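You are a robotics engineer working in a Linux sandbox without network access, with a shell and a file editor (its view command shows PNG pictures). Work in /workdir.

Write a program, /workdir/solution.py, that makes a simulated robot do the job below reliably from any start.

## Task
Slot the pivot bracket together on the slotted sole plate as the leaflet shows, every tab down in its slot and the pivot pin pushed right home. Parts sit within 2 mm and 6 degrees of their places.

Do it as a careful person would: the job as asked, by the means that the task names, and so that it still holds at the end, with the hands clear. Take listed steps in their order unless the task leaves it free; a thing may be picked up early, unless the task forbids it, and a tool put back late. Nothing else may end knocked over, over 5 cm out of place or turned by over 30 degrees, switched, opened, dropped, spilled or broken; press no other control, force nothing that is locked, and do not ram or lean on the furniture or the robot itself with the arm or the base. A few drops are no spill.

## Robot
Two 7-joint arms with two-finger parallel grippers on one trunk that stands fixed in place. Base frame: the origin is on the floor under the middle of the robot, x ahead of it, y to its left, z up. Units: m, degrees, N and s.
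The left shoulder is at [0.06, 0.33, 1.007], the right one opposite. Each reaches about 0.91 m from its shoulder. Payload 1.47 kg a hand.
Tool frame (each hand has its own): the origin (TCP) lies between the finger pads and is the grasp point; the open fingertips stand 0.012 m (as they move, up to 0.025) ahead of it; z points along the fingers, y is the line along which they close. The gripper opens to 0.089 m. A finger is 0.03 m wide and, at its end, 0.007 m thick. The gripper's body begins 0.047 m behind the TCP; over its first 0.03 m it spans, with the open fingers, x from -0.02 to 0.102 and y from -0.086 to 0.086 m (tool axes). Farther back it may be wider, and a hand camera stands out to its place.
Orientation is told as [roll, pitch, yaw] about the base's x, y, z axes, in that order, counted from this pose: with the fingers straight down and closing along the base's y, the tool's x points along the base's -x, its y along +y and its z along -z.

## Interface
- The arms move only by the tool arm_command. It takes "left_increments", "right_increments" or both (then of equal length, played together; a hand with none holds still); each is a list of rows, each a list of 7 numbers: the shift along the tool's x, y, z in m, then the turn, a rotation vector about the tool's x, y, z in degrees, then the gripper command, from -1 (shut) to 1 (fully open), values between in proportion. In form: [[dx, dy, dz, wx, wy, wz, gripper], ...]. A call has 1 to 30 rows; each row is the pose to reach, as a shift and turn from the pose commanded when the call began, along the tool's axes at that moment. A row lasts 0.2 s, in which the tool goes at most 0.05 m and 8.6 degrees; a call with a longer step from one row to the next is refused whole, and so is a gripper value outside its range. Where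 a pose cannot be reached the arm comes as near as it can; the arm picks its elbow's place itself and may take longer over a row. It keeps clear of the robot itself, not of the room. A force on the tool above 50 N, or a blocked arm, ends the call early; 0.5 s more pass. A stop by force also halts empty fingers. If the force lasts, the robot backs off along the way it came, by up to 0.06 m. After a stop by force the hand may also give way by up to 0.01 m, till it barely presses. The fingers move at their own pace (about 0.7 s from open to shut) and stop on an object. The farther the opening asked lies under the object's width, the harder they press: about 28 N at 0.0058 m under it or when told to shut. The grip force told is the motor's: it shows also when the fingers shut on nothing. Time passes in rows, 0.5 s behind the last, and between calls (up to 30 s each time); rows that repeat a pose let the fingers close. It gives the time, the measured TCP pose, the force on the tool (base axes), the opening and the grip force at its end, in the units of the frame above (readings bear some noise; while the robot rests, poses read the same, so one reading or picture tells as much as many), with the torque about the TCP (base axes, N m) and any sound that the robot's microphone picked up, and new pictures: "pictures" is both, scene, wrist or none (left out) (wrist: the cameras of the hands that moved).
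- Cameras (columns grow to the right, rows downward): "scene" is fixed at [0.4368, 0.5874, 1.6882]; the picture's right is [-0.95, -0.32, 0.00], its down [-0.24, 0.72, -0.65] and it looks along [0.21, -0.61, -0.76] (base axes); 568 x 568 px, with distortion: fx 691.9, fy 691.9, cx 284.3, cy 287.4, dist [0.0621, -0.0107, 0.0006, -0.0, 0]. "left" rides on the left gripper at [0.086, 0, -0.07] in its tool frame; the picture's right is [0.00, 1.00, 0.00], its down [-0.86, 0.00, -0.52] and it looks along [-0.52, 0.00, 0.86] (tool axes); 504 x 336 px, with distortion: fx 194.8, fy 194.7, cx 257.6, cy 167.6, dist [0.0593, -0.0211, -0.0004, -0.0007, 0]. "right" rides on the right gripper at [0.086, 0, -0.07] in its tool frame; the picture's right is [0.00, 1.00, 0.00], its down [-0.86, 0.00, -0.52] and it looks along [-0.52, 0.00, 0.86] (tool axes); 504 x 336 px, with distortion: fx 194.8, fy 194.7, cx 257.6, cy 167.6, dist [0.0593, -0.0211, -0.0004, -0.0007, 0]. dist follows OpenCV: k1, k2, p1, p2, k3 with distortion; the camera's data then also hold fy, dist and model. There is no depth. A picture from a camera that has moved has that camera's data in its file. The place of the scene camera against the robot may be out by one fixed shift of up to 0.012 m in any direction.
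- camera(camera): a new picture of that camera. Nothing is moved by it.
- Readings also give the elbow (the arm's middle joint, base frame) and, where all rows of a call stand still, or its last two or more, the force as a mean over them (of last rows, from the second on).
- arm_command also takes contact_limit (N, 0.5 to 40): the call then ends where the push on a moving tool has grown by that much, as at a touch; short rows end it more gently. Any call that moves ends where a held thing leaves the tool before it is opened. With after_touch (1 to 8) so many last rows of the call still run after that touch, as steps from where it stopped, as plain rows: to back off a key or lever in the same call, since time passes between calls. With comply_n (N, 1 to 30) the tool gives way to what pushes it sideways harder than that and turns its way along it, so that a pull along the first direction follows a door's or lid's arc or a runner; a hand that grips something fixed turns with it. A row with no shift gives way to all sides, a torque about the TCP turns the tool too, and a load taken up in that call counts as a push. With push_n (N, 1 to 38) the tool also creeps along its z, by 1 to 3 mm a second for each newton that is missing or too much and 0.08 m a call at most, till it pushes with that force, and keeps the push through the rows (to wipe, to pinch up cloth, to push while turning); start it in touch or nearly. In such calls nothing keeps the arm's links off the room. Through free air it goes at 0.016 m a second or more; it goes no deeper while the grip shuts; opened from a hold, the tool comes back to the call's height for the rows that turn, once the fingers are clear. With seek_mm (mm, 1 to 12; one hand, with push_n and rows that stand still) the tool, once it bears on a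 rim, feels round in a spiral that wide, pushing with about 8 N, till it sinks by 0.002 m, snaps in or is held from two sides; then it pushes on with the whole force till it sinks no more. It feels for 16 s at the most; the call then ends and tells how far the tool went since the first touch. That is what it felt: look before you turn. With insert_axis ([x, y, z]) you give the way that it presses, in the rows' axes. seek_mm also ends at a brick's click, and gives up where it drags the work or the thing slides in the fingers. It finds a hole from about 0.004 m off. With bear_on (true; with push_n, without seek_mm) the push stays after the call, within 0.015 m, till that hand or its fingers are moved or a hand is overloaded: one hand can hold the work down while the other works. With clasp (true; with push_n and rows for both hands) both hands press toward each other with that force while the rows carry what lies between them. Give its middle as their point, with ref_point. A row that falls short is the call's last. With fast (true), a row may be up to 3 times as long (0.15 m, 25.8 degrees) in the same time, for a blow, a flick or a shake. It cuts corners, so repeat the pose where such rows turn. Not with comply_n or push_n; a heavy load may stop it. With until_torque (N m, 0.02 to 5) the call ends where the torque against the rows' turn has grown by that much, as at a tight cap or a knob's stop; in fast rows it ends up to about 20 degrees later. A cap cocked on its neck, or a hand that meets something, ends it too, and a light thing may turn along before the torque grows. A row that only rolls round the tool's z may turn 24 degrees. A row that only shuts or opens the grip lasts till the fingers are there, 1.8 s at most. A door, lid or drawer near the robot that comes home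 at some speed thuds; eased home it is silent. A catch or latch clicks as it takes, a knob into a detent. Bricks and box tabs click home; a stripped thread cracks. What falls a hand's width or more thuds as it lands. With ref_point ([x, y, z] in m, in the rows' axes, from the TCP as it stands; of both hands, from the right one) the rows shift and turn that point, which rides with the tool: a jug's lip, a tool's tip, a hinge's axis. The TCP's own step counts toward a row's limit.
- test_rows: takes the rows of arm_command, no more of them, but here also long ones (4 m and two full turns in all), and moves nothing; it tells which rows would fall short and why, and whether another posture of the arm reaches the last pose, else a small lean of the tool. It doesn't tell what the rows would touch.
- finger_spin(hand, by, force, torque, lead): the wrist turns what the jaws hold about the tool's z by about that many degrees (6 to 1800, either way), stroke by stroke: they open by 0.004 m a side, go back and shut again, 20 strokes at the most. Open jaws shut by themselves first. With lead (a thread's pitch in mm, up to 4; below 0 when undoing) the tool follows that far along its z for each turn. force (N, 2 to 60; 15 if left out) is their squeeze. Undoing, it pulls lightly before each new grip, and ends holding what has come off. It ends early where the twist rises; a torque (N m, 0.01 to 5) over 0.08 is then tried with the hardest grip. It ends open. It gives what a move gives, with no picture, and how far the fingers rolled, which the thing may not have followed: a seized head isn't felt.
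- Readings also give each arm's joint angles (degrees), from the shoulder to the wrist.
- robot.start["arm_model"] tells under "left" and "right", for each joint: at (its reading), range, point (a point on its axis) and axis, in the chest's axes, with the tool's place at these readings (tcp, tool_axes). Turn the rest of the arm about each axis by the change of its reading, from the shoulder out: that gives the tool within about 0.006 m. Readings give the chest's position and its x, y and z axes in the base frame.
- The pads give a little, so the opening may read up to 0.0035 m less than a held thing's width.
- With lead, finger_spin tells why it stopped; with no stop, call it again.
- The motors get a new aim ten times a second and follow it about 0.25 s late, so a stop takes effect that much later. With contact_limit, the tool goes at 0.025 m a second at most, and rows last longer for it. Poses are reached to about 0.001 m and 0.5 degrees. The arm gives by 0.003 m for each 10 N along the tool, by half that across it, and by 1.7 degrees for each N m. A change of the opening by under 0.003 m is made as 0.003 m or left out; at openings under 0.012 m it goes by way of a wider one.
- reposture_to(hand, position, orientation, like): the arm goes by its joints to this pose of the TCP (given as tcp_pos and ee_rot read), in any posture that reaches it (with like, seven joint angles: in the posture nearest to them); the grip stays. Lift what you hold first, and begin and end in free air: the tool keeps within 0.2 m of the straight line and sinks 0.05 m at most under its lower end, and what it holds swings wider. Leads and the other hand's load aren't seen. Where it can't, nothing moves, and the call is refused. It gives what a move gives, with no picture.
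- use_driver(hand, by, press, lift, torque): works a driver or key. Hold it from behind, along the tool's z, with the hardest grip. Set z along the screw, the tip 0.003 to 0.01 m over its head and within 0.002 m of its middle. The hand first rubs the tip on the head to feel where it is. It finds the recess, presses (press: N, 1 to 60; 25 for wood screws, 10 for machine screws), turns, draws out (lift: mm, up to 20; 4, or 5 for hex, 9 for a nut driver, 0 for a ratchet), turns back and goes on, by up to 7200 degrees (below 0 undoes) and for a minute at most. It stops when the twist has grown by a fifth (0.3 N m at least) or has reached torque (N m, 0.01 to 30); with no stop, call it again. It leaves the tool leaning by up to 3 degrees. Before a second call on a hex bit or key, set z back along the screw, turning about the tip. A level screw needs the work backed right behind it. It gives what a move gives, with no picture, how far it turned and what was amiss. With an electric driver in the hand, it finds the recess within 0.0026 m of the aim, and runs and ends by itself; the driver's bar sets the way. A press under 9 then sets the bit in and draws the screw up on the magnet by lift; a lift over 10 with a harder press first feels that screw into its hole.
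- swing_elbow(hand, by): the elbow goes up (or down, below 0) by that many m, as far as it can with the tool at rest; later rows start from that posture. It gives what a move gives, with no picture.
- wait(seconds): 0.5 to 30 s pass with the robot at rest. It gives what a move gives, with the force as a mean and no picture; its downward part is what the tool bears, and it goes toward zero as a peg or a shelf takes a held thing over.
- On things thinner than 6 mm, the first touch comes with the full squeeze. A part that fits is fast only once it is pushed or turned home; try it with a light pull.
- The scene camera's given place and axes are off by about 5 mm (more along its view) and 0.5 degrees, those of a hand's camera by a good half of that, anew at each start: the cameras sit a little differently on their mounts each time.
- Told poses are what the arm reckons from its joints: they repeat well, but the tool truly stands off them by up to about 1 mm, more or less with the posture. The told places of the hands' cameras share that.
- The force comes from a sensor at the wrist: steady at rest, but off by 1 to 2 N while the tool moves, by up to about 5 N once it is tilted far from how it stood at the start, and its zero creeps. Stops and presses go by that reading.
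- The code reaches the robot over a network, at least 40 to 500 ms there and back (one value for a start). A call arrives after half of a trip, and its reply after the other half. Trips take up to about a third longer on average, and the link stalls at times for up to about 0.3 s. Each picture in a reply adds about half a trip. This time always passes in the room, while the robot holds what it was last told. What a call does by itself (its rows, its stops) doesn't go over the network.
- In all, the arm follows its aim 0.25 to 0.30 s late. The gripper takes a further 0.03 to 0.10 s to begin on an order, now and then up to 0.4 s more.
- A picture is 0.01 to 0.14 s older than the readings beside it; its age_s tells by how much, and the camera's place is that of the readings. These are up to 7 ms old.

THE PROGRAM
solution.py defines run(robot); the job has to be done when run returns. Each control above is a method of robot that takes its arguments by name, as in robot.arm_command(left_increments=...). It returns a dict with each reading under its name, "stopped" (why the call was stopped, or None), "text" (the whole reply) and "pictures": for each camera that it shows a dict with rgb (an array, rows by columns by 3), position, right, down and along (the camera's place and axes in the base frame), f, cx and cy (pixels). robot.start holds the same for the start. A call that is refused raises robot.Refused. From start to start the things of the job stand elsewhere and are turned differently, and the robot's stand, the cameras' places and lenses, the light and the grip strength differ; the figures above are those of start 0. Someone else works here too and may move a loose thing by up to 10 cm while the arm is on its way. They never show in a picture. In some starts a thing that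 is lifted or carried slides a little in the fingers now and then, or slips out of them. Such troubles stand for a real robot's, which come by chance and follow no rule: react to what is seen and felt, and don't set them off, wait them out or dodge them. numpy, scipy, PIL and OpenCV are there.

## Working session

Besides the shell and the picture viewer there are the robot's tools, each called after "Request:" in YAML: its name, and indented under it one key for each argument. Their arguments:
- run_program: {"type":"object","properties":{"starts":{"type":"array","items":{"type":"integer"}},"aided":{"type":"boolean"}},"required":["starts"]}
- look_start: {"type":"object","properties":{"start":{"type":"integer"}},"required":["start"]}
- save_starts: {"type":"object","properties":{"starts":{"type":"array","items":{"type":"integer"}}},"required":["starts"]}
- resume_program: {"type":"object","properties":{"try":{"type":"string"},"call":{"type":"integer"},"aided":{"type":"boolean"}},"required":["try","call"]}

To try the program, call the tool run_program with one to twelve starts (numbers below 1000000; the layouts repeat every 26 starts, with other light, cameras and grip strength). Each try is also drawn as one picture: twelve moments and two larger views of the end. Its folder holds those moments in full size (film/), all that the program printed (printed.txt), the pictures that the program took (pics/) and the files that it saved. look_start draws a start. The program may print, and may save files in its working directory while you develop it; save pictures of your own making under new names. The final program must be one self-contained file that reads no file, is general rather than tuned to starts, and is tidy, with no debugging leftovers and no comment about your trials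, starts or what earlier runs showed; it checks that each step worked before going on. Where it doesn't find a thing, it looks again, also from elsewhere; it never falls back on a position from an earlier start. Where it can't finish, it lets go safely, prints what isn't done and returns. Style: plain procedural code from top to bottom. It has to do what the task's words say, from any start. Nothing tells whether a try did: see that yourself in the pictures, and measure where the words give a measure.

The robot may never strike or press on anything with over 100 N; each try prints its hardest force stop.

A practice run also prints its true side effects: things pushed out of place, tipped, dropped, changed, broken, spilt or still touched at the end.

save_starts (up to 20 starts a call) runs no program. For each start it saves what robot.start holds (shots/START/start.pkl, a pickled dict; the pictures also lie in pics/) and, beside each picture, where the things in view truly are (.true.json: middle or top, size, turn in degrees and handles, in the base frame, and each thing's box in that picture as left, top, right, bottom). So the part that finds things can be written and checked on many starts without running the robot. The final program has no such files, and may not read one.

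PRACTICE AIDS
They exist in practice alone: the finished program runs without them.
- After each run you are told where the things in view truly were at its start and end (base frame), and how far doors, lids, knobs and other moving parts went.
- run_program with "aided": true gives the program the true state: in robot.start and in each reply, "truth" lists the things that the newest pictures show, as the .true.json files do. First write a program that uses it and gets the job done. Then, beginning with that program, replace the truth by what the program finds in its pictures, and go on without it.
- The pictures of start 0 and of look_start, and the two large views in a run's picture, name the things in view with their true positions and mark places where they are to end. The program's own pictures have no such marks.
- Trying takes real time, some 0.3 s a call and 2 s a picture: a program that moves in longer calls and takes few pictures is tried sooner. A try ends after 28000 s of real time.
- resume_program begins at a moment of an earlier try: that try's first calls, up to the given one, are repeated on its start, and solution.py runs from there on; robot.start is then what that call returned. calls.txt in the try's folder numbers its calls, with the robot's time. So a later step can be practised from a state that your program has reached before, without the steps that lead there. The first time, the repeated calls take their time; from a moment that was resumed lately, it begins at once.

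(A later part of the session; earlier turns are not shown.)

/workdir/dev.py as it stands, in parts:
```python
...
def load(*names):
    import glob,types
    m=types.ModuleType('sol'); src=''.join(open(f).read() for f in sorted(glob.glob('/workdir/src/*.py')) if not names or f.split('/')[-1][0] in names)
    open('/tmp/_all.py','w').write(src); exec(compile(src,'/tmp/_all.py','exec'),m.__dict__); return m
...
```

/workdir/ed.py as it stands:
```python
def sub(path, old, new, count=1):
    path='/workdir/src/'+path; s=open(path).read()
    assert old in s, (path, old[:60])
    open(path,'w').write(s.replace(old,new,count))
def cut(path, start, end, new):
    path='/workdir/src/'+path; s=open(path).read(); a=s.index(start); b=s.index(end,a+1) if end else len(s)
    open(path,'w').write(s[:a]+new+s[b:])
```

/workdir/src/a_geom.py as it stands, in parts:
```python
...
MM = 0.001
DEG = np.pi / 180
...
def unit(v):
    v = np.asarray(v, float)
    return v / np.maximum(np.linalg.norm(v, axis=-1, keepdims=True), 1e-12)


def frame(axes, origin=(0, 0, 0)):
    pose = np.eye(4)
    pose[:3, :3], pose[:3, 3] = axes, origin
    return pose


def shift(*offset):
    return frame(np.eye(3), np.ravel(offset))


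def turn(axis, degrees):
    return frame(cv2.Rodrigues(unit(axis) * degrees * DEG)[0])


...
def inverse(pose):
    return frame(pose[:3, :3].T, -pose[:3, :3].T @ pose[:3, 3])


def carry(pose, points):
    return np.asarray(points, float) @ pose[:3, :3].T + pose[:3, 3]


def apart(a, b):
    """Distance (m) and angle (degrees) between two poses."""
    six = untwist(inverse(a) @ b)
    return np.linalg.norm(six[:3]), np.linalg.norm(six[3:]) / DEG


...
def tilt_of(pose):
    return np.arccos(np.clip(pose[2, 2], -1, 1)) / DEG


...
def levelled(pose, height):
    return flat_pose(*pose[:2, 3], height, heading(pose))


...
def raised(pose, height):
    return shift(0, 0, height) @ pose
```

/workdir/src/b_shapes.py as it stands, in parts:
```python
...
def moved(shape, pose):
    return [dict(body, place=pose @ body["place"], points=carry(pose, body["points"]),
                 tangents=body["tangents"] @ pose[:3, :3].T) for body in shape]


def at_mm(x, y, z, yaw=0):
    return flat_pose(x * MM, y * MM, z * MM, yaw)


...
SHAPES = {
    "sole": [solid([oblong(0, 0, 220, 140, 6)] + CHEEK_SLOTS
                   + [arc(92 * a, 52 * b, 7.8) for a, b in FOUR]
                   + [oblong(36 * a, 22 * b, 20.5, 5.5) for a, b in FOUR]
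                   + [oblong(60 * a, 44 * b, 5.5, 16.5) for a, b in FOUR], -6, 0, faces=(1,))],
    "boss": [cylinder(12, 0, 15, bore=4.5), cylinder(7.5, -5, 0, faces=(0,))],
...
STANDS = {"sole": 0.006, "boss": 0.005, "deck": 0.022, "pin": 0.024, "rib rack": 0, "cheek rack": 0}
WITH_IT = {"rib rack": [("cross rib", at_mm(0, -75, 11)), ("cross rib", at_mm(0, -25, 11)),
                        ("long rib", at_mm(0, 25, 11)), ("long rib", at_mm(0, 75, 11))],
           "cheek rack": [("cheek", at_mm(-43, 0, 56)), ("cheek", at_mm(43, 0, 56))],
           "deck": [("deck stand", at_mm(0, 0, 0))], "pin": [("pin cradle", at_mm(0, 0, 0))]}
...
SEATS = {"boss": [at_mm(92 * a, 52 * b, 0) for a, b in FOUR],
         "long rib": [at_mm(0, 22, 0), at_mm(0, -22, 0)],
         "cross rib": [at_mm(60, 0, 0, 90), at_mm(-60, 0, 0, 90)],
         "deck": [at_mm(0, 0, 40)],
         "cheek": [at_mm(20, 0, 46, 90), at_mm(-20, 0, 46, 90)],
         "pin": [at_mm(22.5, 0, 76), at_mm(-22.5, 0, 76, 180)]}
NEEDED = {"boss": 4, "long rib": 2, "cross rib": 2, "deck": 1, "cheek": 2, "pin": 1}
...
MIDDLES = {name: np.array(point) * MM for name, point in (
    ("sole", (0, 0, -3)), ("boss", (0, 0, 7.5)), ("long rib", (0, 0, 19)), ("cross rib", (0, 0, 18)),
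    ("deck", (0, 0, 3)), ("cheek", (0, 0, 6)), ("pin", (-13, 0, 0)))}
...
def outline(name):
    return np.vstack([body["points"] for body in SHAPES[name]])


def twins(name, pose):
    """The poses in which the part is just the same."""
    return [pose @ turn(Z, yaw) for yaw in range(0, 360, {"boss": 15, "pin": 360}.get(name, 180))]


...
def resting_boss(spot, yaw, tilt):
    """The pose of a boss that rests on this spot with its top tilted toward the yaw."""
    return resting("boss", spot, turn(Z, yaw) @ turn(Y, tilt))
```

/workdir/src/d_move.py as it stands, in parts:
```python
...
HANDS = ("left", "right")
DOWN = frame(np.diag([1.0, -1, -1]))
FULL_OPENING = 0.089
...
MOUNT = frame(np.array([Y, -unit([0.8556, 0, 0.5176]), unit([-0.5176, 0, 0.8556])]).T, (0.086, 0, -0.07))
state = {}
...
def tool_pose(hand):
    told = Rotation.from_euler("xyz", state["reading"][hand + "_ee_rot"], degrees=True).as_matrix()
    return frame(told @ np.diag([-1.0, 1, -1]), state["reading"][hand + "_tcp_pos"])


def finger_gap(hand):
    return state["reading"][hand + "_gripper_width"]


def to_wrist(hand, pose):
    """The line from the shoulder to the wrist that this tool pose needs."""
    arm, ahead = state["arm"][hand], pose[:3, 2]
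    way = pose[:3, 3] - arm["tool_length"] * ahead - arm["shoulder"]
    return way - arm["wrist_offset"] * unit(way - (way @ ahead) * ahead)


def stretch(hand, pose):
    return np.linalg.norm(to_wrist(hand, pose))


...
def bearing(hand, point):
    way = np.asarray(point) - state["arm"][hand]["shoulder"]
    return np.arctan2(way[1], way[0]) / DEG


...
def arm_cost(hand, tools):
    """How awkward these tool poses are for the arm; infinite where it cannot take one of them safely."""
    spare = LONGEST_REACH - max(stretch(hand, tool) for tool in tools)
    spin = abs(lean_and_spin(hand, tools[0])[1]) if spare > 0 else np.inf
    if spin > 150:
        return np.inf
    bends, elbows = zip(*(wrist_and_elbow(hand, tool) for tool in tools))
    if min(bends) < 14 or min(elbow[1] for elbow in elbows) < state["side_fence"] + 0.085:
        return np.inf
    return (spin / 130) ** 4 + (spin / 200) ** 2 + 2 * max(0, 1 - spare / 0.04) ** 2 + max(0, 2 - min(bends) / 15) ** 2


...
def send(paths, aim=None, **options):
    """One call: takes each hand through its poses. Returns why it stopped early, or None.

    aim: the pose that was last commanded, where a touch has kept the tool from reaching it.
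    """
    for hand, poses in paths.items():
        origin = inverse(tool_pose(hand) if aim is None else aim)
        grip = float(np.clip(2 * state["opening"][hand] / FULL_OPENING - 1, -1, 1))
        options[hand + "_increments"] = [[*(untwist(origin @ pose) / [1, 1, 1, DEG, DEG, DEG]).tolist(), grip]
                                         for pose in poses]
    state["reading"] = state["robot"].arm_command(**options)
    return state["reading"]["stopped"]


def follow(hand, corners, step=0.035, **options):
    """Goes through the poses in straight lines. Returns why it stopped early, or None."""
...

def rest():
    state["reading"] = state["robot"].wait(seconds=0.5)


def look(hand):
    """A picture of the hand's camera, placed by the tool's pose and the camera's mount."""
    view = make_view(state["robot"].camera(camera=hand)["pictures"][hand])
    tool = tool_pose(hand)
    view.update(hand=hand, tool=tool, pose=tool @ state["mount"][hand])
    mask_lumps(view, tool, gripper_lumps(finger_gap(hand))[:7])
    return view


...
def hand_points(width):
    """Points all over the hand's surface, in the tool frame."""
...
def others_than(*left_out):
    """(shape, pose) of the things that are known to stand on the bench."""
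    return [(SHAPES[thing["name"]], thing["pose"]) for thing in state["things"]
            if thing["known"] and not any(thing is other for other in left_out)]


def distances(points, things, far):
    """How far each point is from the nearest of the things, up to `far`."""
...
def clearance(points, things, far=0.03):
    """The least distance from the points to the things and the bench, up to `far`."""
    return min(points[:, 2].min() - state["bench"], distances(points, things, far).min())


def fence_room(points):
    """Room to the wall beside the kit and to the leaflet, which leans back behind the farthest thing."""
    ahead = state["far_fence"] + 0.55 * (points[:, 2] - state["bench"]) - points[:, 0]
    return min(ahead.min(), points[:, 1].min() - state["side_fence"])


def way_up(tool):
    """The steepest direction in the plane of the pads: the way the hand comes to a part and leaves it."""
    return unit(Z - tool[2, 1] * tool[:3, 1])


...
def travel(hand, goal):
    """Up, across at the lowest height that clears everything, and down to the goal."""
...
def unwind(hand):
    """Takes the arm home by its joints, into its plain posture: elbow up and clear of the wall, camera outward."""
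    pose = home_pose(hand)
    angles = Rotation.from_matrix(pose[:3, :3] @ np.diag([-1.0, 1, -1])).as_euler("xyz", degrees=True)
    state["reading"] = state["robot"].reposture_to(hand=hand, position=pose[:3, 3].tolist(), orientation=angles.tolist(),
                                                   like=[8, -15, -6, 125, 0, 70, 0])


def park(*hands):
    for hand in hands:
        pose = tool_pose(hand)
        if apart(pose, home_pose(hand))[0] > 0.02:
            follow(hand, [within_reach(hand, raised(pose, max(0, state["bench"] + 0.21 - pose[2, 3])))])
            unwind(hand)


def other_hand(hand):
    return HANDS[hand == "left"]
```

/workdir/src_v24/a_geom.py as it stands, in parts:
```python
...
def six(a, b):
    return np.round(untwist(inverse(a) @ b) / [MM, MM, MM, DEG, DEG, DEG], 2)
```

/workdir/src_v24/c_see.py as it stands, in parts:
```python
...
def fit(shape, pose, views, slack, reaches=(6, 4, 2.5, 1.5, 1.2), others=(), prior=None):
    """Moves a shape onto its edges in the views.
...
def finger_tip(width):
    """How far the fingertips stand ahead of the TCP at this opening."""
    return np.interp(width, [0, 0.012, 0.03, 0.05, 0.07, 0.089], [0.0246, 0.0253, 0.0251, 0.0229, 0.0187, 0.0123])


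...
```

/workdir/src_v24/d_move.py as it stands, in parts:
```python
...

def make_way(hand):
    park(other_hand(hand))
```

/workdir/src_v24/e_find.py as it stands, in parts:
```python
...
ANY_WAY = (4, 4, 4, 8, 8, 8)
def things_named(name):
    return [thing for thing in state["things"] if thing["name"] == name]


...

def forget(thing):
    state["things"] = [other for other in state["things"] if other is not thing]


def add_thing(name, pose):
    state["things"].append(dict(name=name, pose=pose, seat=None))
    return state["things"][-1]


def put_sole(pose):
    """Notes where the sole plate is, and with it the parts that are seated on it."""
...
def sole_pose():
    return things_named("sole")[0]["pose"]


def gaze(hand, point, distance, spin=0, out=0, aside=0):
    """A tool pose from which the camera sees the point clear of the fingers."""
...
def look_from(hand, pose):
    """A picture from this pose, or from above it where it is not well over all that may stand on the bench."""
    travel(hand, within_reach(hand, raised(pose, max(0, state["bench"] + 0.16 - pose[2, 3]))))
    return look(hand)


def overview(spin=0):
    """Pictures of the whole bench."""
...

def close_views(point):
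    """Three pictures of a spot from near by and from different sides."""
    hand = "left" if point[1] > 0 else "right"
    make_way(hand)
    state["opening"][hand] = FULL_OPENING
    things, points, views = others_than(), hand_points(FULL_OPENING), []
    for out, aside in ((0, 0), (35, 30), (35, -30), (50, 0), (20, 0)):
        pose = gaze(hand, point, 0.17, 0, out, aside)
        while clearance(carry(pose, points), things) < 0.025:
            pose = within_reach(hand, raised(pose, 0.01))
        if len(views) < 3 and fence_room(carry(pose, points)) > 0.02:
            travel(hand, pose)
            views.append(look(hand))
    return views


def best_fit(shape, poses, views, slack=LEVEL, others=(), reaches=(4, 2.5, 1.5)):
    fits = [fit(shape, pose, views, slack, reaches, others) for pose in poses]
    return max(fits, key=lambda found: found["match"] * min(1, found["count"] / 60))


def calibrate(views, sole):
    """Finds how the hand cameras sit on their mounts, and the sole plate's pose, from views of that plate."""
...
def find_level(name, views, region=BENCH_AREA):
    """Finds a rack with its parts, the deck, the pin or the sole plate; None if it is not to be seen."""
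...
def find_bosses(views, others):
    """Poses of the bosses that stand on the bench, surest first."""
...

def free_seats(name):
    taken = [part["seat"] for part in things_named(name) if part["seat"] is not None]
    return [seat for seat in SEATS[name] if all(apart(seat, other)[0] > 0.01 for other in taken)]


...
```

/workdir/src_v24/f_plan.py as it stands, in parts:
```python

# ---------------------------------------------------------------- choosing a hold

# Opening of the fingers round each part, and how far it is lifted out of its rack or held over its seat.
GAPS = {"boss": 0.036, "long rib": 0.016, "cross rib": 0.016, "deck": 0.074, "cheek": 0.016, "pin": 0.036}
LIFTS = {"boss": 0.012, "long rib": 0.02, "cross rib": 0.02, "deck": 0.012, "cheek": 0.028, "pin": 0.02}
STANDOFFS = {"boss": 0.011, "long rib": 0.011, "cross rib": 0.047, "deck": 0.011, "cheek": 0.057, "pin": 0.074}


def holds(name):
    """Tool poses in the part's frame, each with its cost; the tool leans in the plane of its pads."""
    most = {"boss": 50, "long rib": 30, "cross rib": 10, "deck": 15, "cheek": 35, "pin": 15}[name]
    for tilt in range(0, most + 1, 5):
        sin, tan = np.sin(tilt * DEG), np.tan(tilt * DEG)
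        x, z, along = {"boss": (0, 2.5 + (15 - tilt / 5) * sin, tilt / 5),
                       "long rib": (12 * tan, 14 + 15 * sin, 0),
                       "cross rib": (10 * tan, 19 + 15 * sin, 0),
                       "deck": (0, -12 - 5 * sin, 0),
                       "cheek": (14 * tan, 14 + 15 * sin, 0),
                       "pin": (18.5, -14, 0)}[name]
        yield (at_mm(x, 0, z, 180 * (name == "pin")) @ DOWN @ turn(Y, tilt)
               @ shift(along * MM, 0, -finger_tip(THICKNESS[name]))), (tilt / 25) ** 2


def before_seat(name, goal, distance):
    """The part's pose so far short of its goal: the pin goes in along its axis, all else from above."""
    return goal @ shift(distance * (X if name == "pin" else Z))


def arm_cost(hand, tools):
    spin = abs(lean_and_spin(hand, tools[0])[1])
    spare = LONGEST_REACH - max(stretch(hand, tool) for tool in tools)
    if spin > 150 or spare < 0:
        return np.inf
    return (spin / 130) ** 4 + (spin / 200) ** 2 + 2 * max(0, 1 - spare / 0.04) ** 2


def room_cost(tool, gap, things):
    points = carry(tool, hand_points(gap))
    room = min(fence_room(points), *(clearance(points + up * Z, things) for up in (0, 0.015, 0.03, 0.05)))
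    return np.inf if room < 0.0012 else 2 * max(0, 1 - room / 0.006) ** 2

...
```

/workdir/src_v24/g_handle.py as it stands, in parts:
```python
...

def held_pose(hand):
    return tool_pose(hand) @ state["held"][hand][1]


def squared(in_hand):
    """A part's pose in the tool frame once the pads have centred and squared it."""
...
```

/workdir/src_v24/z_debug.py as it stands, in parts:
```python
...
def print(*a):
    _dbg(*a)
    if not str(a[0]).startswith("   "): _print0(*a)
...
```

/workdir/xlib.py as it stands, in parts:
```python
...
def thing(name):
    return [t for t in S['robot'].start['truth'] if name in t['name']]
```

```bash
cd /workdir; python3 - <<'EOF'
from ed import *
# ---- d_move
sub('d_move.py','''    state["reading"] = state["robot"].arm_command(**options)
    return state["reading"]["stopped"]
''','''    state["reading"] = state["robot"].arm_command(**options)
    if any(has_lost_hold(hand) for hand in state["held"]):
        raise RuntimeError("a part slipped out of the fingers")
    return state["reading"]["stopped"]
''')
sub('d_move.py','''def to_wrist(hand, pose):''','''def has_lost_hold(hand):
    return finger_gap(hand) < state["held"][hand][0]["width"] - 0.003


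def to_wrist(hand, pose):''')
sub('d_move.py','''    if min(bends) < 14 or min(elbow[1] for elbow in elbows) < state["side_fence"] + 0.085:
        return np.inf
''','''    cramped = stretch(hand, tools[0]) < 0.3 or min(elbow[1] for elbow in elbows) < state["side_fence"] + 0.085
    if cramped or min(bends) < 14:
        return np.inf
''')
cut('d_move.py','def rest():','def look(hand)','')
# ---- e_find
sub('e_find.py','''    state["things"].append(dict(name=name, pose=pose, seat=None))
''','''    """Notes a thing. It is not `known` while it is held or lost, and `astray` once it had to be found again."""
    state["things"].append(dict(name=name, pose=pose, seat=None, known=True, astray=False))
''')
cut('e_find.py','def forget(thing)','def add_thing','''def middle_of(thing):
    return carry(thing["pose"], MIDDLES[thing["name"]])


''')
sub('e_find.py','''        make_way(hand)
        state["opening"][hand] = FULL_OPENING
        views += [look_from(hand, gaze(hand, (x, y''','''        park(other_hand(hand))
        state["opening"][hand] = FULL_OPENING
        views += [look_from(hand, gaze(hand, (x, y''')
cut('e_find.py','def close_views','def best_fit','''def close_views(point, count=5):
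    """Pictures of a spot from near by and from sides as different as the arms have room for."""
    things, points, options = others_than(), hand_points(FULL_OPENING)[::3], []
    for hand, distance, out, aside, spin in itertools.product(HANDS, (0.21, 0.27), (0, 20, 40), (0, 30, -30), (0, 60, -60, 120, -120)):
        tool = gaze(hand, point, distance, spin, out, aside)
        cost, placed = arm_cost(hand, [tool]), carry(tool, points)
        if (cost < 2.5 and placed[:, 2].min() > state["bench"] + 0.075 and fence_room(placed) > 0.03
                and clearance(placed, things, 0.04) > 0.035):
            sight = unit(point - (tool @ MOUNT)[:3, 3])
            options.append(dict(hand=hand, tool=tool, spin=spin, sight=sight, cost=cost / 12 + 3 * distance))
    chosen = []
    for _ in range(min(count, len(options))):
        chosen.append(min(options, key=lambda option: option["cost"] - min(
            [np.linalg.norm(option["sight"] - other["sight"]) for other in chosen], default=-option["sight"][2])))
    views = []
    for option in sorted(chosen, key=lambda option: (option["hand"], option["spin"])):
        park(other_hand(option["hand"]))
        state["opening"][option["hand"]] = FULL_OPENING
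        travel(option["hand"], option["tool"])
        views.append(look(option["hand"]))
    return views


''')
cut('e_find.py','def free_seats',None,'''def find_or_look_again(name, views):
    """The level pose of a thing; as long as it is not seen, pictures from elsewhere are added to the views."""
    for spin in (0, -45, 45):
        if spin:
            views += overview(spin)
        pose = find_level(name, views)
        if pose is not None:
            return pose
    raise RuntimeError("the %s is not to be seen" % name)


def survey():
    """Looks the bench over, calibrates the hand cameras on the sole plate and notes where everything is."""
    for hand in HANDS:
        unwind(hand)
    views = overview()
    for distance in (0.22, 0.19, 0.25):
        sole = find_or_look_again("sole", views)
        for hand in HANDS[::-1]:
            park(other_hand(hand))
            views += [look_from(hand, gaze(hand, sole[:3, 3], distance, *way))
                      for way in ((-85, 10, -15), (-30, 35, 15), (30, 0, -20), (85, 10, 15))]
        sole = calibrate(views, sole)
        if sole is not None:
            break
    else:
        raise RuntimeError("the cameras could not be set up on the sole plate")
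    state.update(bench=sole[2, 3] - STANDS["sole"], things=[])
    add_thing("sole", sole)
    for name in ("rib rack", "deck", "cheek rack", "pin"):
        pose = levelled(find_or_look_again(name, views), state["bench"] + STANDS[name])
        add_thing(name, pose)
        for other, place in WITH_IT[name]:
            add_thing(other, pose @ place)
    for pose in find_bosses(views, others_than())[:NEEDED["boss"]]:
        add_thing("boss", levelled(pose, state["bench"] + STANDS["boss"]))
    state["side_fence"] = min(thing["pose"][1, 3] - (0.19 if thing["name"] == "deck" else 0.07) for thing in state["things"])
    state["far_fence"] = max(state["far_fence"], *(thing["pose"][0, 3] + 0.025 for thing in state["things"]))
    while len(things_named("boss")) < NEEDED["boss"]:
        add_thing("boss", sole)["known"] = False
''')
open('src/e_search.py','w').write('''

# ---------------------------------------------------------------- finding again what has fallen or been moved

def free_seats(name):
    taken = [part["seat"] for part in things_named(name) if part["seat"] is not None]
    return [seat for seat in SEATS[name] if all(apart(seat, other)[0] > 0.01 for other in taken)]


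def lose(part):
    part.update(known=False, seat=None)


def note_pose(part, pose):
    """Notes where a lost part was found, and whether that is in one of its seats."""
    name = part["name"]
    part.update(pose=pose, known=True, astray=True)
    for seat in [twin for seat in free_seats(name) for twin in twins(name, seat)]:
        distance, angle = apart(sole_pose() @ seat, pose)
        if distance < 0.0022 and angle < (10 if name == "boss" else 4):
            part.update(pose=sole_pose() @ seat, seat=seat)


def fit_work(views):
    """The pose in which close views show the sole plate with all that is seated on it."""
    built = [thing for thing in state["things"] if thing["name"] == "sole" or thing["seat"] is not None]
    shape = [body for thing in built for body in moved(SHAPES[thing["name"]], inverse(sole_pose()) @ thing["pose"])]
    others = others_than(*built) + [(SHAPES[part["name"]], held_pose(hand)) for hand, (part, _) in state["held"].items()]
    found = fit(shape, sole_pose(), views, (6, 6, 1, 0.1, 0.1, 3), (5, 3, 2, 1.5, 1.2), others)
    print("   sole fit", round(found["match"], 2), found["count"], six(sole_pose(), found["pose"]))  # DBG
    if found["match"] < 0.4:
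        raise RuntimeError("the sole plate is not where it was")
    return found["pose"]


def check_work():
    """Looks at the work from all round: notes where the plate lies, and which parts have left their seats."""
    sole = things_named("sole")[0]
    views = close_views(sole["pose"][:3, 3] + 0.01 * Z)
    found = fit(SHAPES["sole"], sole["pose"], views, (10, 10, 0.3, 0, 0, 5), (9, 6, 4, 2.5, 1.5), others_than(sole))
    pose = found["pose"] if found["match"] > 0.4 else find_or_look_again("sole", overview())
    put_sole(levelled(min(twins("sole", pose), key=lambda twin: apart(twin, sole["pose"])[1]), sole["pose"][2, 3]))
    seated = [part for name in NEEDED for part in things_named(name) if part["seat"] is not None]
    for part in seated:
        found = fit(SHAPES[part["name"]], part["pose"], views, (2, 2, 2, 1, 1, 1), (3, 2, 1.5), others_than(part))
        print("   still", part["name"], round(found["match"], 2), found["count"], six(part["pose"], found["pose"]))  # DBG
        in_place = found["match"] > 0.42 and apart(part["pose"], found["pose"])[0] < 0.0022
        if part["name"] in ("boss", seated[-1]["name"]) and found["count"] > 40 and not in_place:
            lose(part)
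    state["work checked"] = True


def boss_pose(views, point):
    """How the boss near this point lies, or None where there is none."""
    others, plate = others_than(), sole_pose()[2, 3]
    on_plate = np.all(np.abs(carry(inverse(sole_pose()), point)[:2]) < (0.12, 0.08))
    floors = np.array([state["bench"], plate] if on_plate else [state["bench"]])
    starts = [resting_boss(np.r_[point[:2], floor], yaw, tilt)
              for floor in floors for tilt in BOSS_TILTS for yaw in range(0, 360, 30 if tilt % 180 else 360)]
    found = best_fit(SHAPES["boss"], starts, views, ANY_WAY, others, (6, 4, 2.5, 1.5, 1.2))
    pose = found["pose"]
    print("  boss seen", np.round(pose[:3, 3], 3), round(tilt_of(pose)), round(found["match"], 2), found["count"])  # DBG
    if found["match"] < 0.45:
        return None
    tilt = min(BOSS_TILTS, key=lambda usual: abs(usual - tilt_of(pose)))
    tilt = tilt if abs(tilt - tilt_of(pose)) < 9 else tilt_of(pose)
    yaw, middle = np.arctan2(pose[1, 2], pose[0, 2]) / DEG, carry(pose, MIDDLES["boss"])
    lowest = middle[2] - carry(resting_boss(np.zeros(3), 0, tilt), MIDDLES["boss"])[2]
    floor = floors[np.abs(floors - lowest).argmin()]
    return resting_boss(np.r_[middle[:2], floor if abs(floor - lowest) < 0.003 else lowest], yaw, tilt)


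def find_boss_again(boss):
    """Where a lost boss lies: first it is sought round its last place, then all over the bench."""
    def is_new(pose):
        return pose is not None and all(apart(pose, other["pose"])[0] > 0.015 for other in things_named("boss") if other["known"])

    last = middle_of(boss)
    for spin in (None, 0, -45, 45):
        views = close_views(last) if spin is None else overview(spin)
        poses = find_bosses(views, [other for other in others_than() if other[0] is not SHAPES["boss"]])
        for pose in filter(is_new, poses):
            point = carry(pose, MIDDLES["boss"])
            near = spin is None and np.linalg.norm(point - last) < 0.05
            pose = boss_pose(views if near else close_views(point), point)
            if is_new(pose):
                return pose
    return None


def find_part_again(part):
    views = close_views(np.r_[middle_of(part)[:2], state["bench"] + 0.01])
    found = fit(SHAPES[part["name"]], part["pose"], views, ANY_WAY, (5, 3, 2, 1.5, 1.2), others_than())
    return found["pose"] if found["match"] > 0.5 else None


def find_lost_parts():
    for part in [thing for thing in state["things"] if not thing["known"]]:
        pose = find_boss_again(part) if part["name"] == "boss" else find_part_again(part)
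        if pose is None:
            raise RuntimeError("a %s is not to be seen" % part["name"])
        note_pose(part, pose)
''')
sub('d_move.py','''def has_lost_hold(hand):''','''def held_pose(hand):
    return tool_pose(hand) @ state["held"][hand][1]


def has_lost_hold(hand):''')
# ---- f_plan
open('src/f_plan.py','w').write('''

# ---------------------------------------------------------------- choosing a hold

PLAY = 0.012    # by which the fingers stand wider than the part that they come to or leave
# How far each part is lifted out of its rack, and how far short of its seat it is brought before it is felt in.
LIFTS = {"boss": 0.012, "long rib": 0.02, "cross rib": 0.02, "deck": 0.012, "cheek": 0.028, "pin": 0.02}
STANDOFFS = {"boss": 0.011, "long rib": 0.011, "cross rib": 0.047, "deck": 0.011, "cheek": 0.057, "pin": 0.074}


def make_hold(tips, width, cost, tilt=0, along=0):
    """A hold from the pose of the fingertips in the part's frame; the tool leans by the tilt in the plane of its pads."""
    return dict(tool=tips @ turn(Y, tilt) @ shift(along * MM, 0, -finger_tip(width * MM)), width=width * MM, cost=cost)


def usual_holds(name):
    most = {"boss": 50, "long rib": 30, "cross rib": 10, "deck": 15, "cheek": 35, "pin": 15}[name]
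    for tilt in range(0, most + 1, 5):
        sin, tan = np.sin(tilt * DEG), np.tan(tilt * DEG)
        x, z, along, width = {"boss": (0, 2.5 + (15 - tilt / 5) * sin, tilt / 5, 24),
                              "long rib": (12 * tan, 14 + 15 * sin, 0, 5),
                              "cross rib": (10 * tan, 19 + 15 * sin, 0, 5),
                              "deck": (0, -12 - 5 * sin, 0, 60),
                              "cheek": (14 * tan, 14 + 15 * sin, 0, 5),
                              "pin": (18.5, -14, 0, 24)}[name]
        yield make_hold(at_mm(x, 0, z, 180 * (name == "pin")) @ DOWN, width, (tilt / 25) ** 2, tilt, along)


def spare_holds(name):
    """Holds for a part that lies astray: off its middle, less deep, or by the edges of one that lies flat."""
    face_on = turn(X, 90)
    for tilt in (0, 15, -15, 30, -30):
        corner, cost = -15 * np.sign(tilt), (tilt / 20) ** 2
        if name in ("long rib", "cross rib"):
            for x in (0, 42, -42) if abs(tilt) < 30 else ():
                yield make_hold(at_mm(x, 0, 14 + 15 * abs(np.sin(tilt * DEG))) @ DOWN, 5, cost + 0.5 + abs(x) / 40, tilt)
        if name == "deck":
            for x, z in itertools.product((0, 30, -30), (-4, 0.8)):
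                yield make_hold(at_mm(x, 0, z) @ DOWN, 60, cost + 1 + abs(x) / 20 + z / 5, tilt, -corner)
        if name == "pin":
            for yaw in (180, 0):
                yield make_hold(at_mm(18.5, 0, -9 + 15 * abs(np.sin(tilt * DEG)), yaw) @ DOWN, 24, cost + 1.5 - yaw / 180, tilt)
        edges = {"long rib": [(0, 20, 0, 40), (39, 20, 0, 50), (-39, 20, 0, 50)], "cross rib": [(0, 20, 0, 40)],
                 "cheek": [(0, 12, 90, 52), (0, -18, 90, 30)]}.get(name, ())
        for (x, z, yaw, width), flip, depth in itertools.product(edges, (0, 180), (7, 1.7)):
            tips = at_mm(x, depth, z) @ face_on @ turn(Z, yaw + flip) @ DOWN
            yield make_hold(tips, width, cost + 1 + abs(x) / 20 + (z < 0) / 2 - depth / 7, tilt, -corner)


def holds(part):
    found = [*usual_holds(part["name"]), *(spare_holds(part["name"]) if part["astray"] else ())]
    return sorted(found, key=lambda hold: hold["cost"])


def before_seat(name, goal, distance):
    """The part's pose so far short of its goal: the pin goes in along its axis, all else from above."""
    return goal @ shift(distance * (X if name == "pin" else Z))


def room_cost(tool, opening, things):
    points = carry(tool, hand_points(opening))
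    room = min(fence_room(points), *(clearance(points + up * way_up(tool), things, 0.008) for up in (0, 0.015, 0.03, 0.05)))
    return np.inf if room < 0.0012 else 2 * max(0, 1 - room / 0.006) ** 2


def cheapest(hand, poses, hold, way_out, things):
    """Of these poses of a part, the one in which the hand holds it most easily: (cost, pose)."""
    costs = [arm_cost(hand, [pose @ hold["tool"], way_out(pose) @ hold["tool"]])
             if tilt_of(pose @ hold["tool"]) > 124 else np.inf for pose in poses]
    best = (np.inf, 0)
    for k in np.argsort(costs):
        if costs[k] < best[0]:
            best = min(best, (costs[k] + room_cost(poses[k] @ hold["tool"], hold["width"] + PLAY, things), k))
    return best[0], poses[best[1]]


def best_pick(hand, part, hold, poses=None):
    return cheapest(hand, poses or twins(part["name"], part["pose"]), hold,
                    lambda pose: raised(pose, LIFTS[part["name"]]), others_than(part))


def best_goal(hand, part, hold, goals):
    name = part["name"]
    return cheapest(hand, [twin for goal in goals for twin in twins(name, goal)], hold,
                    lambda pose: before_seat(name, pose, STANDOFFS[name]), others_than(part))


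def ways_to(part, goals):
    """For each goal, the easiest way to bring the part there with one hand, or None."""
    best = [None] * len(goals)
    for hold, hand in itertools.product(holds(part), HANDS):
        bounds = np.array([way["cost"] if way else np.inf for way in best])
        if hold["cost"] < max(bounds):
            cost, pose = best_pick(hand, part, hold)
            cost += hold["cost"]
            for n in np.flatnonzero(cost < bounds):
                last, goal = best_goal(hand, part, hold, [goals[n]])
                total = cost + last + 3 * apart(pose, goal)[0]
                if total < bounds[n]:
                    best[n] = dict(cost=total, part=part, hand=hand, hold=hold, pose=pose, goal=goal)
    return best


def easiest(ways):
    return min(filter(None, ways), key=lambda way: way["cost"], default=None)


def shared_ways(parts, goals):
    """A way or None for each part. The goals are shared out so that no part is left with too hard a one."""
    ways = [ways_to(part, goals) for part in parts]
    costs = [[way["cost"] ** 2 if way else 1e4 for way in row] for row in ways]
    return [ways[row][col] for row, col in zip(*linear_sum_assignment(costs))]


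def hands_apart(give, take):
    """Whether one hand can come to its hold on a part, and the other then leave its own, without touching."""
    giver, taker = (carry(hold["tool"], hand_points(hold["width"] + PLAY)) for hold in (give, take))
    ways = [-take["tool"][:3, 2], give["tool"][:3, 2]]
    tree = cKDTree(giver)
    return all(tree.query(taker[::2] + back * way, distance_upper_bound=0.008)[0].min() > 0.008
               for way in ways for back in (0, 0.015, 0.03, 0.05))


def meeting_poses(giver, part, give, take):
    """(cost, pose of the part) for the places at which the hands can meet over the bench, leaning toward each other."""
    a, b = give["tool"][:3, 2], take["tool"][:3, 2]
    across, down = unit(a - b) * (1 if giver == "right" else -1), unit(a + b)
    attitude = frame(np.array([Y, -Z, -X]).T @ np.array([across, down, np.cross(across, down)]))
    for yaw, out, height in itertools.product((0, 25, -25), (0, 20), (0.08, 0.11, 0.14, 0.17)):
        pose = (shift(0.62, sole_pose()[1, 3], state["bench"] + height) @ turn(Z, yaw) @ turn(Y, -out)
                @ attitude @ shift(-MIDDLES[part["name"]]))
        yield 5 * height + sum(arm_cost(hand, [pose @ hold["tool"], pose @ hold["tool"] @ shift(0, 0, -0.08)])
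                               for hand, hold in ((giver, give), (other_hand(giver), take))), pose


def relay_way(part, goals):
    """The easiest way to lift a part with one hand and to hand it to the other, which seats it; or None."""
    name, things, best = part["name"], others_than(part), None
    picks = {hand: [(hold, *best_pick(hand, part, hold)) for hold in holds(part)] for hand in HANDS}
    puts = {hand: [(hold, *best_goal(hand, part, hold, goals)) for hold in holds(part)] for hand in HANDS}
    pairs = [(give["cost"] + first + take["cost"] + last, hand, give, pose, take, goal) for hand in HANDS
             for give, first, pose in picks[hand] for take, last, goal in puts[other_hand(hand)] if first + last < np.inf]
    for cost, hand, give, pose, take, goal in sorted(pairs, key=lambda pair: pair[0]):
        for twin in twins(name, np.eye(4)) if not best or cost + 0.4 < best["cost"] else ():
            turned = dict(take, tool=twin @ take["tool"])
            if give["tool"][:3, 2] @ turned["tool"][:3, 2] > 0.6 or not hands_apart(give, turned):
                continue
            for more, meeting in sorted(meeting_poses(hand, part, give, turned), key=lambda entry: entry[0]):
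                if cost + more < (best["cost"] if best else np.inf) and all(
                        clearance(carry(meeting @ hold["tool"], hand_points(hold["width"] + PLAY)), things) > 0.025
                        for hold in (give, turned)):
                    best = dict(cost=cost + more, part=part, hand=hand, hold=give, pose=pose, meeting=meeting,
                                second=turned, goal=goal @ twin)
    return best


def free_spots(part, allowed=lambda spot: True):
    """The nearest spots on the bench with room to set the part down and to take it again."""
    others, room = others_than(part), 0.021 + np.linalg.norm(outline(part["name"]) - MIDDLES[part["name"]], axis=1).max()
    spots = [np.array([x, y, state["bench"]]) for x in np.arange(0.55, 0.76, 0.02)
             for y in sole_pose()[1, 3] + np.arange(-0.26, 0.27, 0.02)]
    spots.sort(key=lambda spot: np.linalg.norm(spot - part["pose"][:3, 3]) + 0.5 * spot[0])
    return list(itertools.islice((spot for spot in spots if allowed(spot) and spot[1] > state["side_fence"] + 0.12
                                  and distances(spot + np.outer([0.005, 0.02], Z), others, room).min() >= room), 4))


def standing_way(boss):
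    """The easiest way to stand a fallen boss on the bench or else to lay it so that this can be done next, or None."""
    tilt, others, spots = tilt_of(boss["pose"]), others_than(boss), free_spots(boss)
    poses = twins("boss", boss["pose"]) if tilt > 179 else [boss["pose"]]
    for new_tilt in (0, 90):
        best = None
        for lean, flip, hand in itertools.product(sorted(range(-55, 56, 5), key=abs), (0, 180), HANDS):
            leans = np.array([lean, lean - tilt + new_tilt])
            heights = np.array([carry(resting_boss(np.zeros(3), 0, either), MIDDLES["boss"])[2] for either in (tilt, new_tilt)])
            depth = min(0.007, *((heights - 0.0018 - 0.015 * np.abs(np.sin(leans * DEG))) / np.cos(leans * DEG)))
            cost = np.square(leans / 40).sum()
            if np.abs(leans).max() > 55 or depth < -0.003 or best and cost > best["cost"]:
                continue
            hold = make_hold(shift(MIDDLES["boss"]) @ turn(Y, lean - tilt) @ turn(Z, flip) @ DOWN @ shift(0, 0, depth), 24, cost)
            first, pose = best_pick(hand, boss, hold, poses)
            if first < np.inf and spots:
                goals = [resting_boss(spot, bearing(hand, spot) + yaw, new_tilt) for spot in spots
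                         for yaw in (range(90, 271, 15) if new_tilt else range(0, 360, 15))]
                last, goal = cheapest(hand, goals, hold, lambda pose: raised(pose, LIFTS["boss"]), others)
                if cost + first + last < (best["cost"] if best else np.inf):
                    best = dict(cost=cost + first + last, part=boss, hand=hand, hold=hold, pose=pose, goal=goal)
        if best:
            return best
    return None
''')
EOF
cat > q.py <<'EOF'
from dev import *
m=load(*"abcd","e","f")
for name in ('long rib','cheek','deck','pin'):
    P=m.outline(name)
    for h in list(m.spare_holds(name))[:40]:
        t=h['tool']; tip=m.finger_tip(h['width']); c=m.carry(t,[[.015,0,tip],[-.015,0,tip]])*1e3
        if name!='long rib' and h['cost']>2.3: continue
        print(name,'z',t[:3,2],'y',t[:3,1],'corners',c[0],c[1],h['width'],round(h['cost'],1))
EOF
python3 q.py | awk 'NR<=16 || (NR>40 && NR%4==0)'
```

```text
long rib z [ 0.  0. -1.] y [ 0. -1.  0.] corners [15.  0. 14.] [-15.   0.  14.] 0.005 0.5
long rib z [ 0.  0. -1.] y [ 0. -1.  0.] corners [57.  0. 14.] [27.  0. 14.] 0.005 1.6
long rib z [ 0.  0. -1.] y [ 0. -1.  0.] corners [-27.   0.  14.] [-57.   0.  14.] 0.005 1.6
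long rib z [ 0.  1. -0.] y [ 0. -0. -1.] corners [15.  7. 20.] [-15.   7.  20.] 0.04 0.0
long rib z [ 0.  1. -0.] y [ 0. -0. -1.] corners [15.   1.7 20. ] [-15.    1.7  20. ] 0.04 0.8
long rib z [ 0.  1. -0.] y [0. 0. 1.] corners [-15.   7.  20.] [15.  7. 20.] 0.04 0.0
long rib z [ 0.  1. -0.] y [0. 0. 1.] corners [-15.    1.7  20. ] [15.   1.7 20. ] 0.04 0.8
long rib z [ 0.  1. -0.] y [ 0. -0. -1.] corners [54.  7. 20.] [24.  7. 20.] 0.05 2.0
long rib z [ 0.  1. -0.] y [ 0. -0. -1.] corners [54.   1.7 20. ] [24.   1.7 20. ] 0.05 2.7
long rib z [ 0.  1. -0.] y [0. 0. 1.] corners [24.  7. 20.] [54.  7. 20.] 0.05 2.0
long rib z [ 0.  1. -0.] y [0. 0. 1.] corners [24.   1.7 20. ] [54.   1.7 20. ] 0.05 2.7
long rib z [ 0.  1. -0.] y [ 0. -0. -1.] corners [-24.   7.  20.] [-54.   7.  20.] 0.05 2.0
long rib z [ 0.  1. -0.] y [ 0. -0. -1.] corners [-24.    1.7  20. ] [-54.    1.7  20. ] 0.05 2.7
long rib z [ 0.  1. -0.] y [0. 0. 1.] corners [-54.   7.  20.] [-24.   7.  20.] 0.05 2.0
long rib z [ 0.  1. -0.] y [0. 0. 1.] corners [-54.    1.7  20. ] [-24.    1.7  20. ] 0.05 2.7
long rib z [ 0.26  0.   -0.97] y [ 0. -1.  0.] corners [14.49  0.   21.76] [-14.49   0.    14.  ] 0.005 1.1
cheek z [ 0.  1. -0.] y [-1.  0.  0.] corners [-0.   1.7 -3. ] [ 0.   1.7 27. ] 0.052000000000000005 0.8
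cheek z [ 0.  1. -0.] y [-1.  0.  0.] corners [ -0.    1.7 -33. ] [ 0.   1.7 -3. ] 0.03 1.3
cheek z [-0.    0.97 -0.26] y [-1.  0.  0.] corners [ -0.    -6.06 -16.98] [ 0.   1.7 12. ] 0.052000000000000005 1.3
cheek z [-0.    0.97 -0.26] y [-1.  0.  0.] corners [ -0.    -6.06 -46.98] [  0.    1.7 -18. ] 0.03 1.8
cheek z [0.   0.97 0.26] y [-1.  0.  0.] corners [ 0.   1.7 12. ] [ 0.   -6.06 40.98] 0.052000000000000005 1.3
cheek z [0.   0.97 0.26] y [-1.  0.  0.] corners [  0.    1.7 -18. ] [ 0.   -6.06 10.98] 0.03 1.8
cheek z [0.   0.87 0.5 ] y [-1.  0.  0.] corners [ 0.  7. 12.] [ 0.   -8.   37.98] 0.052000000000000005 2.2
deck z [ 0.  0. -1.] y [ 0. -1.  0.] corners [-15.   0.  -4.] [-45.   0.  -4.] 0.06 1.7
deck z [ 0.26  0.   -0.97] y [ 0. -1.  0.] corners [-1.02  0.    3.76] [-30.   0.  -4.] 0.06 2.3
deck z [-0.26  0.   -0.97] y [ 0. -1.  0.] corners [-30.   0.  -4.] [-58.98   0.     3.76] 0.06 2.3
pin z [ 0.26  0.   -0.97] y [ 0. -1.  0.] corners [32.99  0.   -1.24] [ 4.01  0.   -9.  ] 0.024 2.1
```

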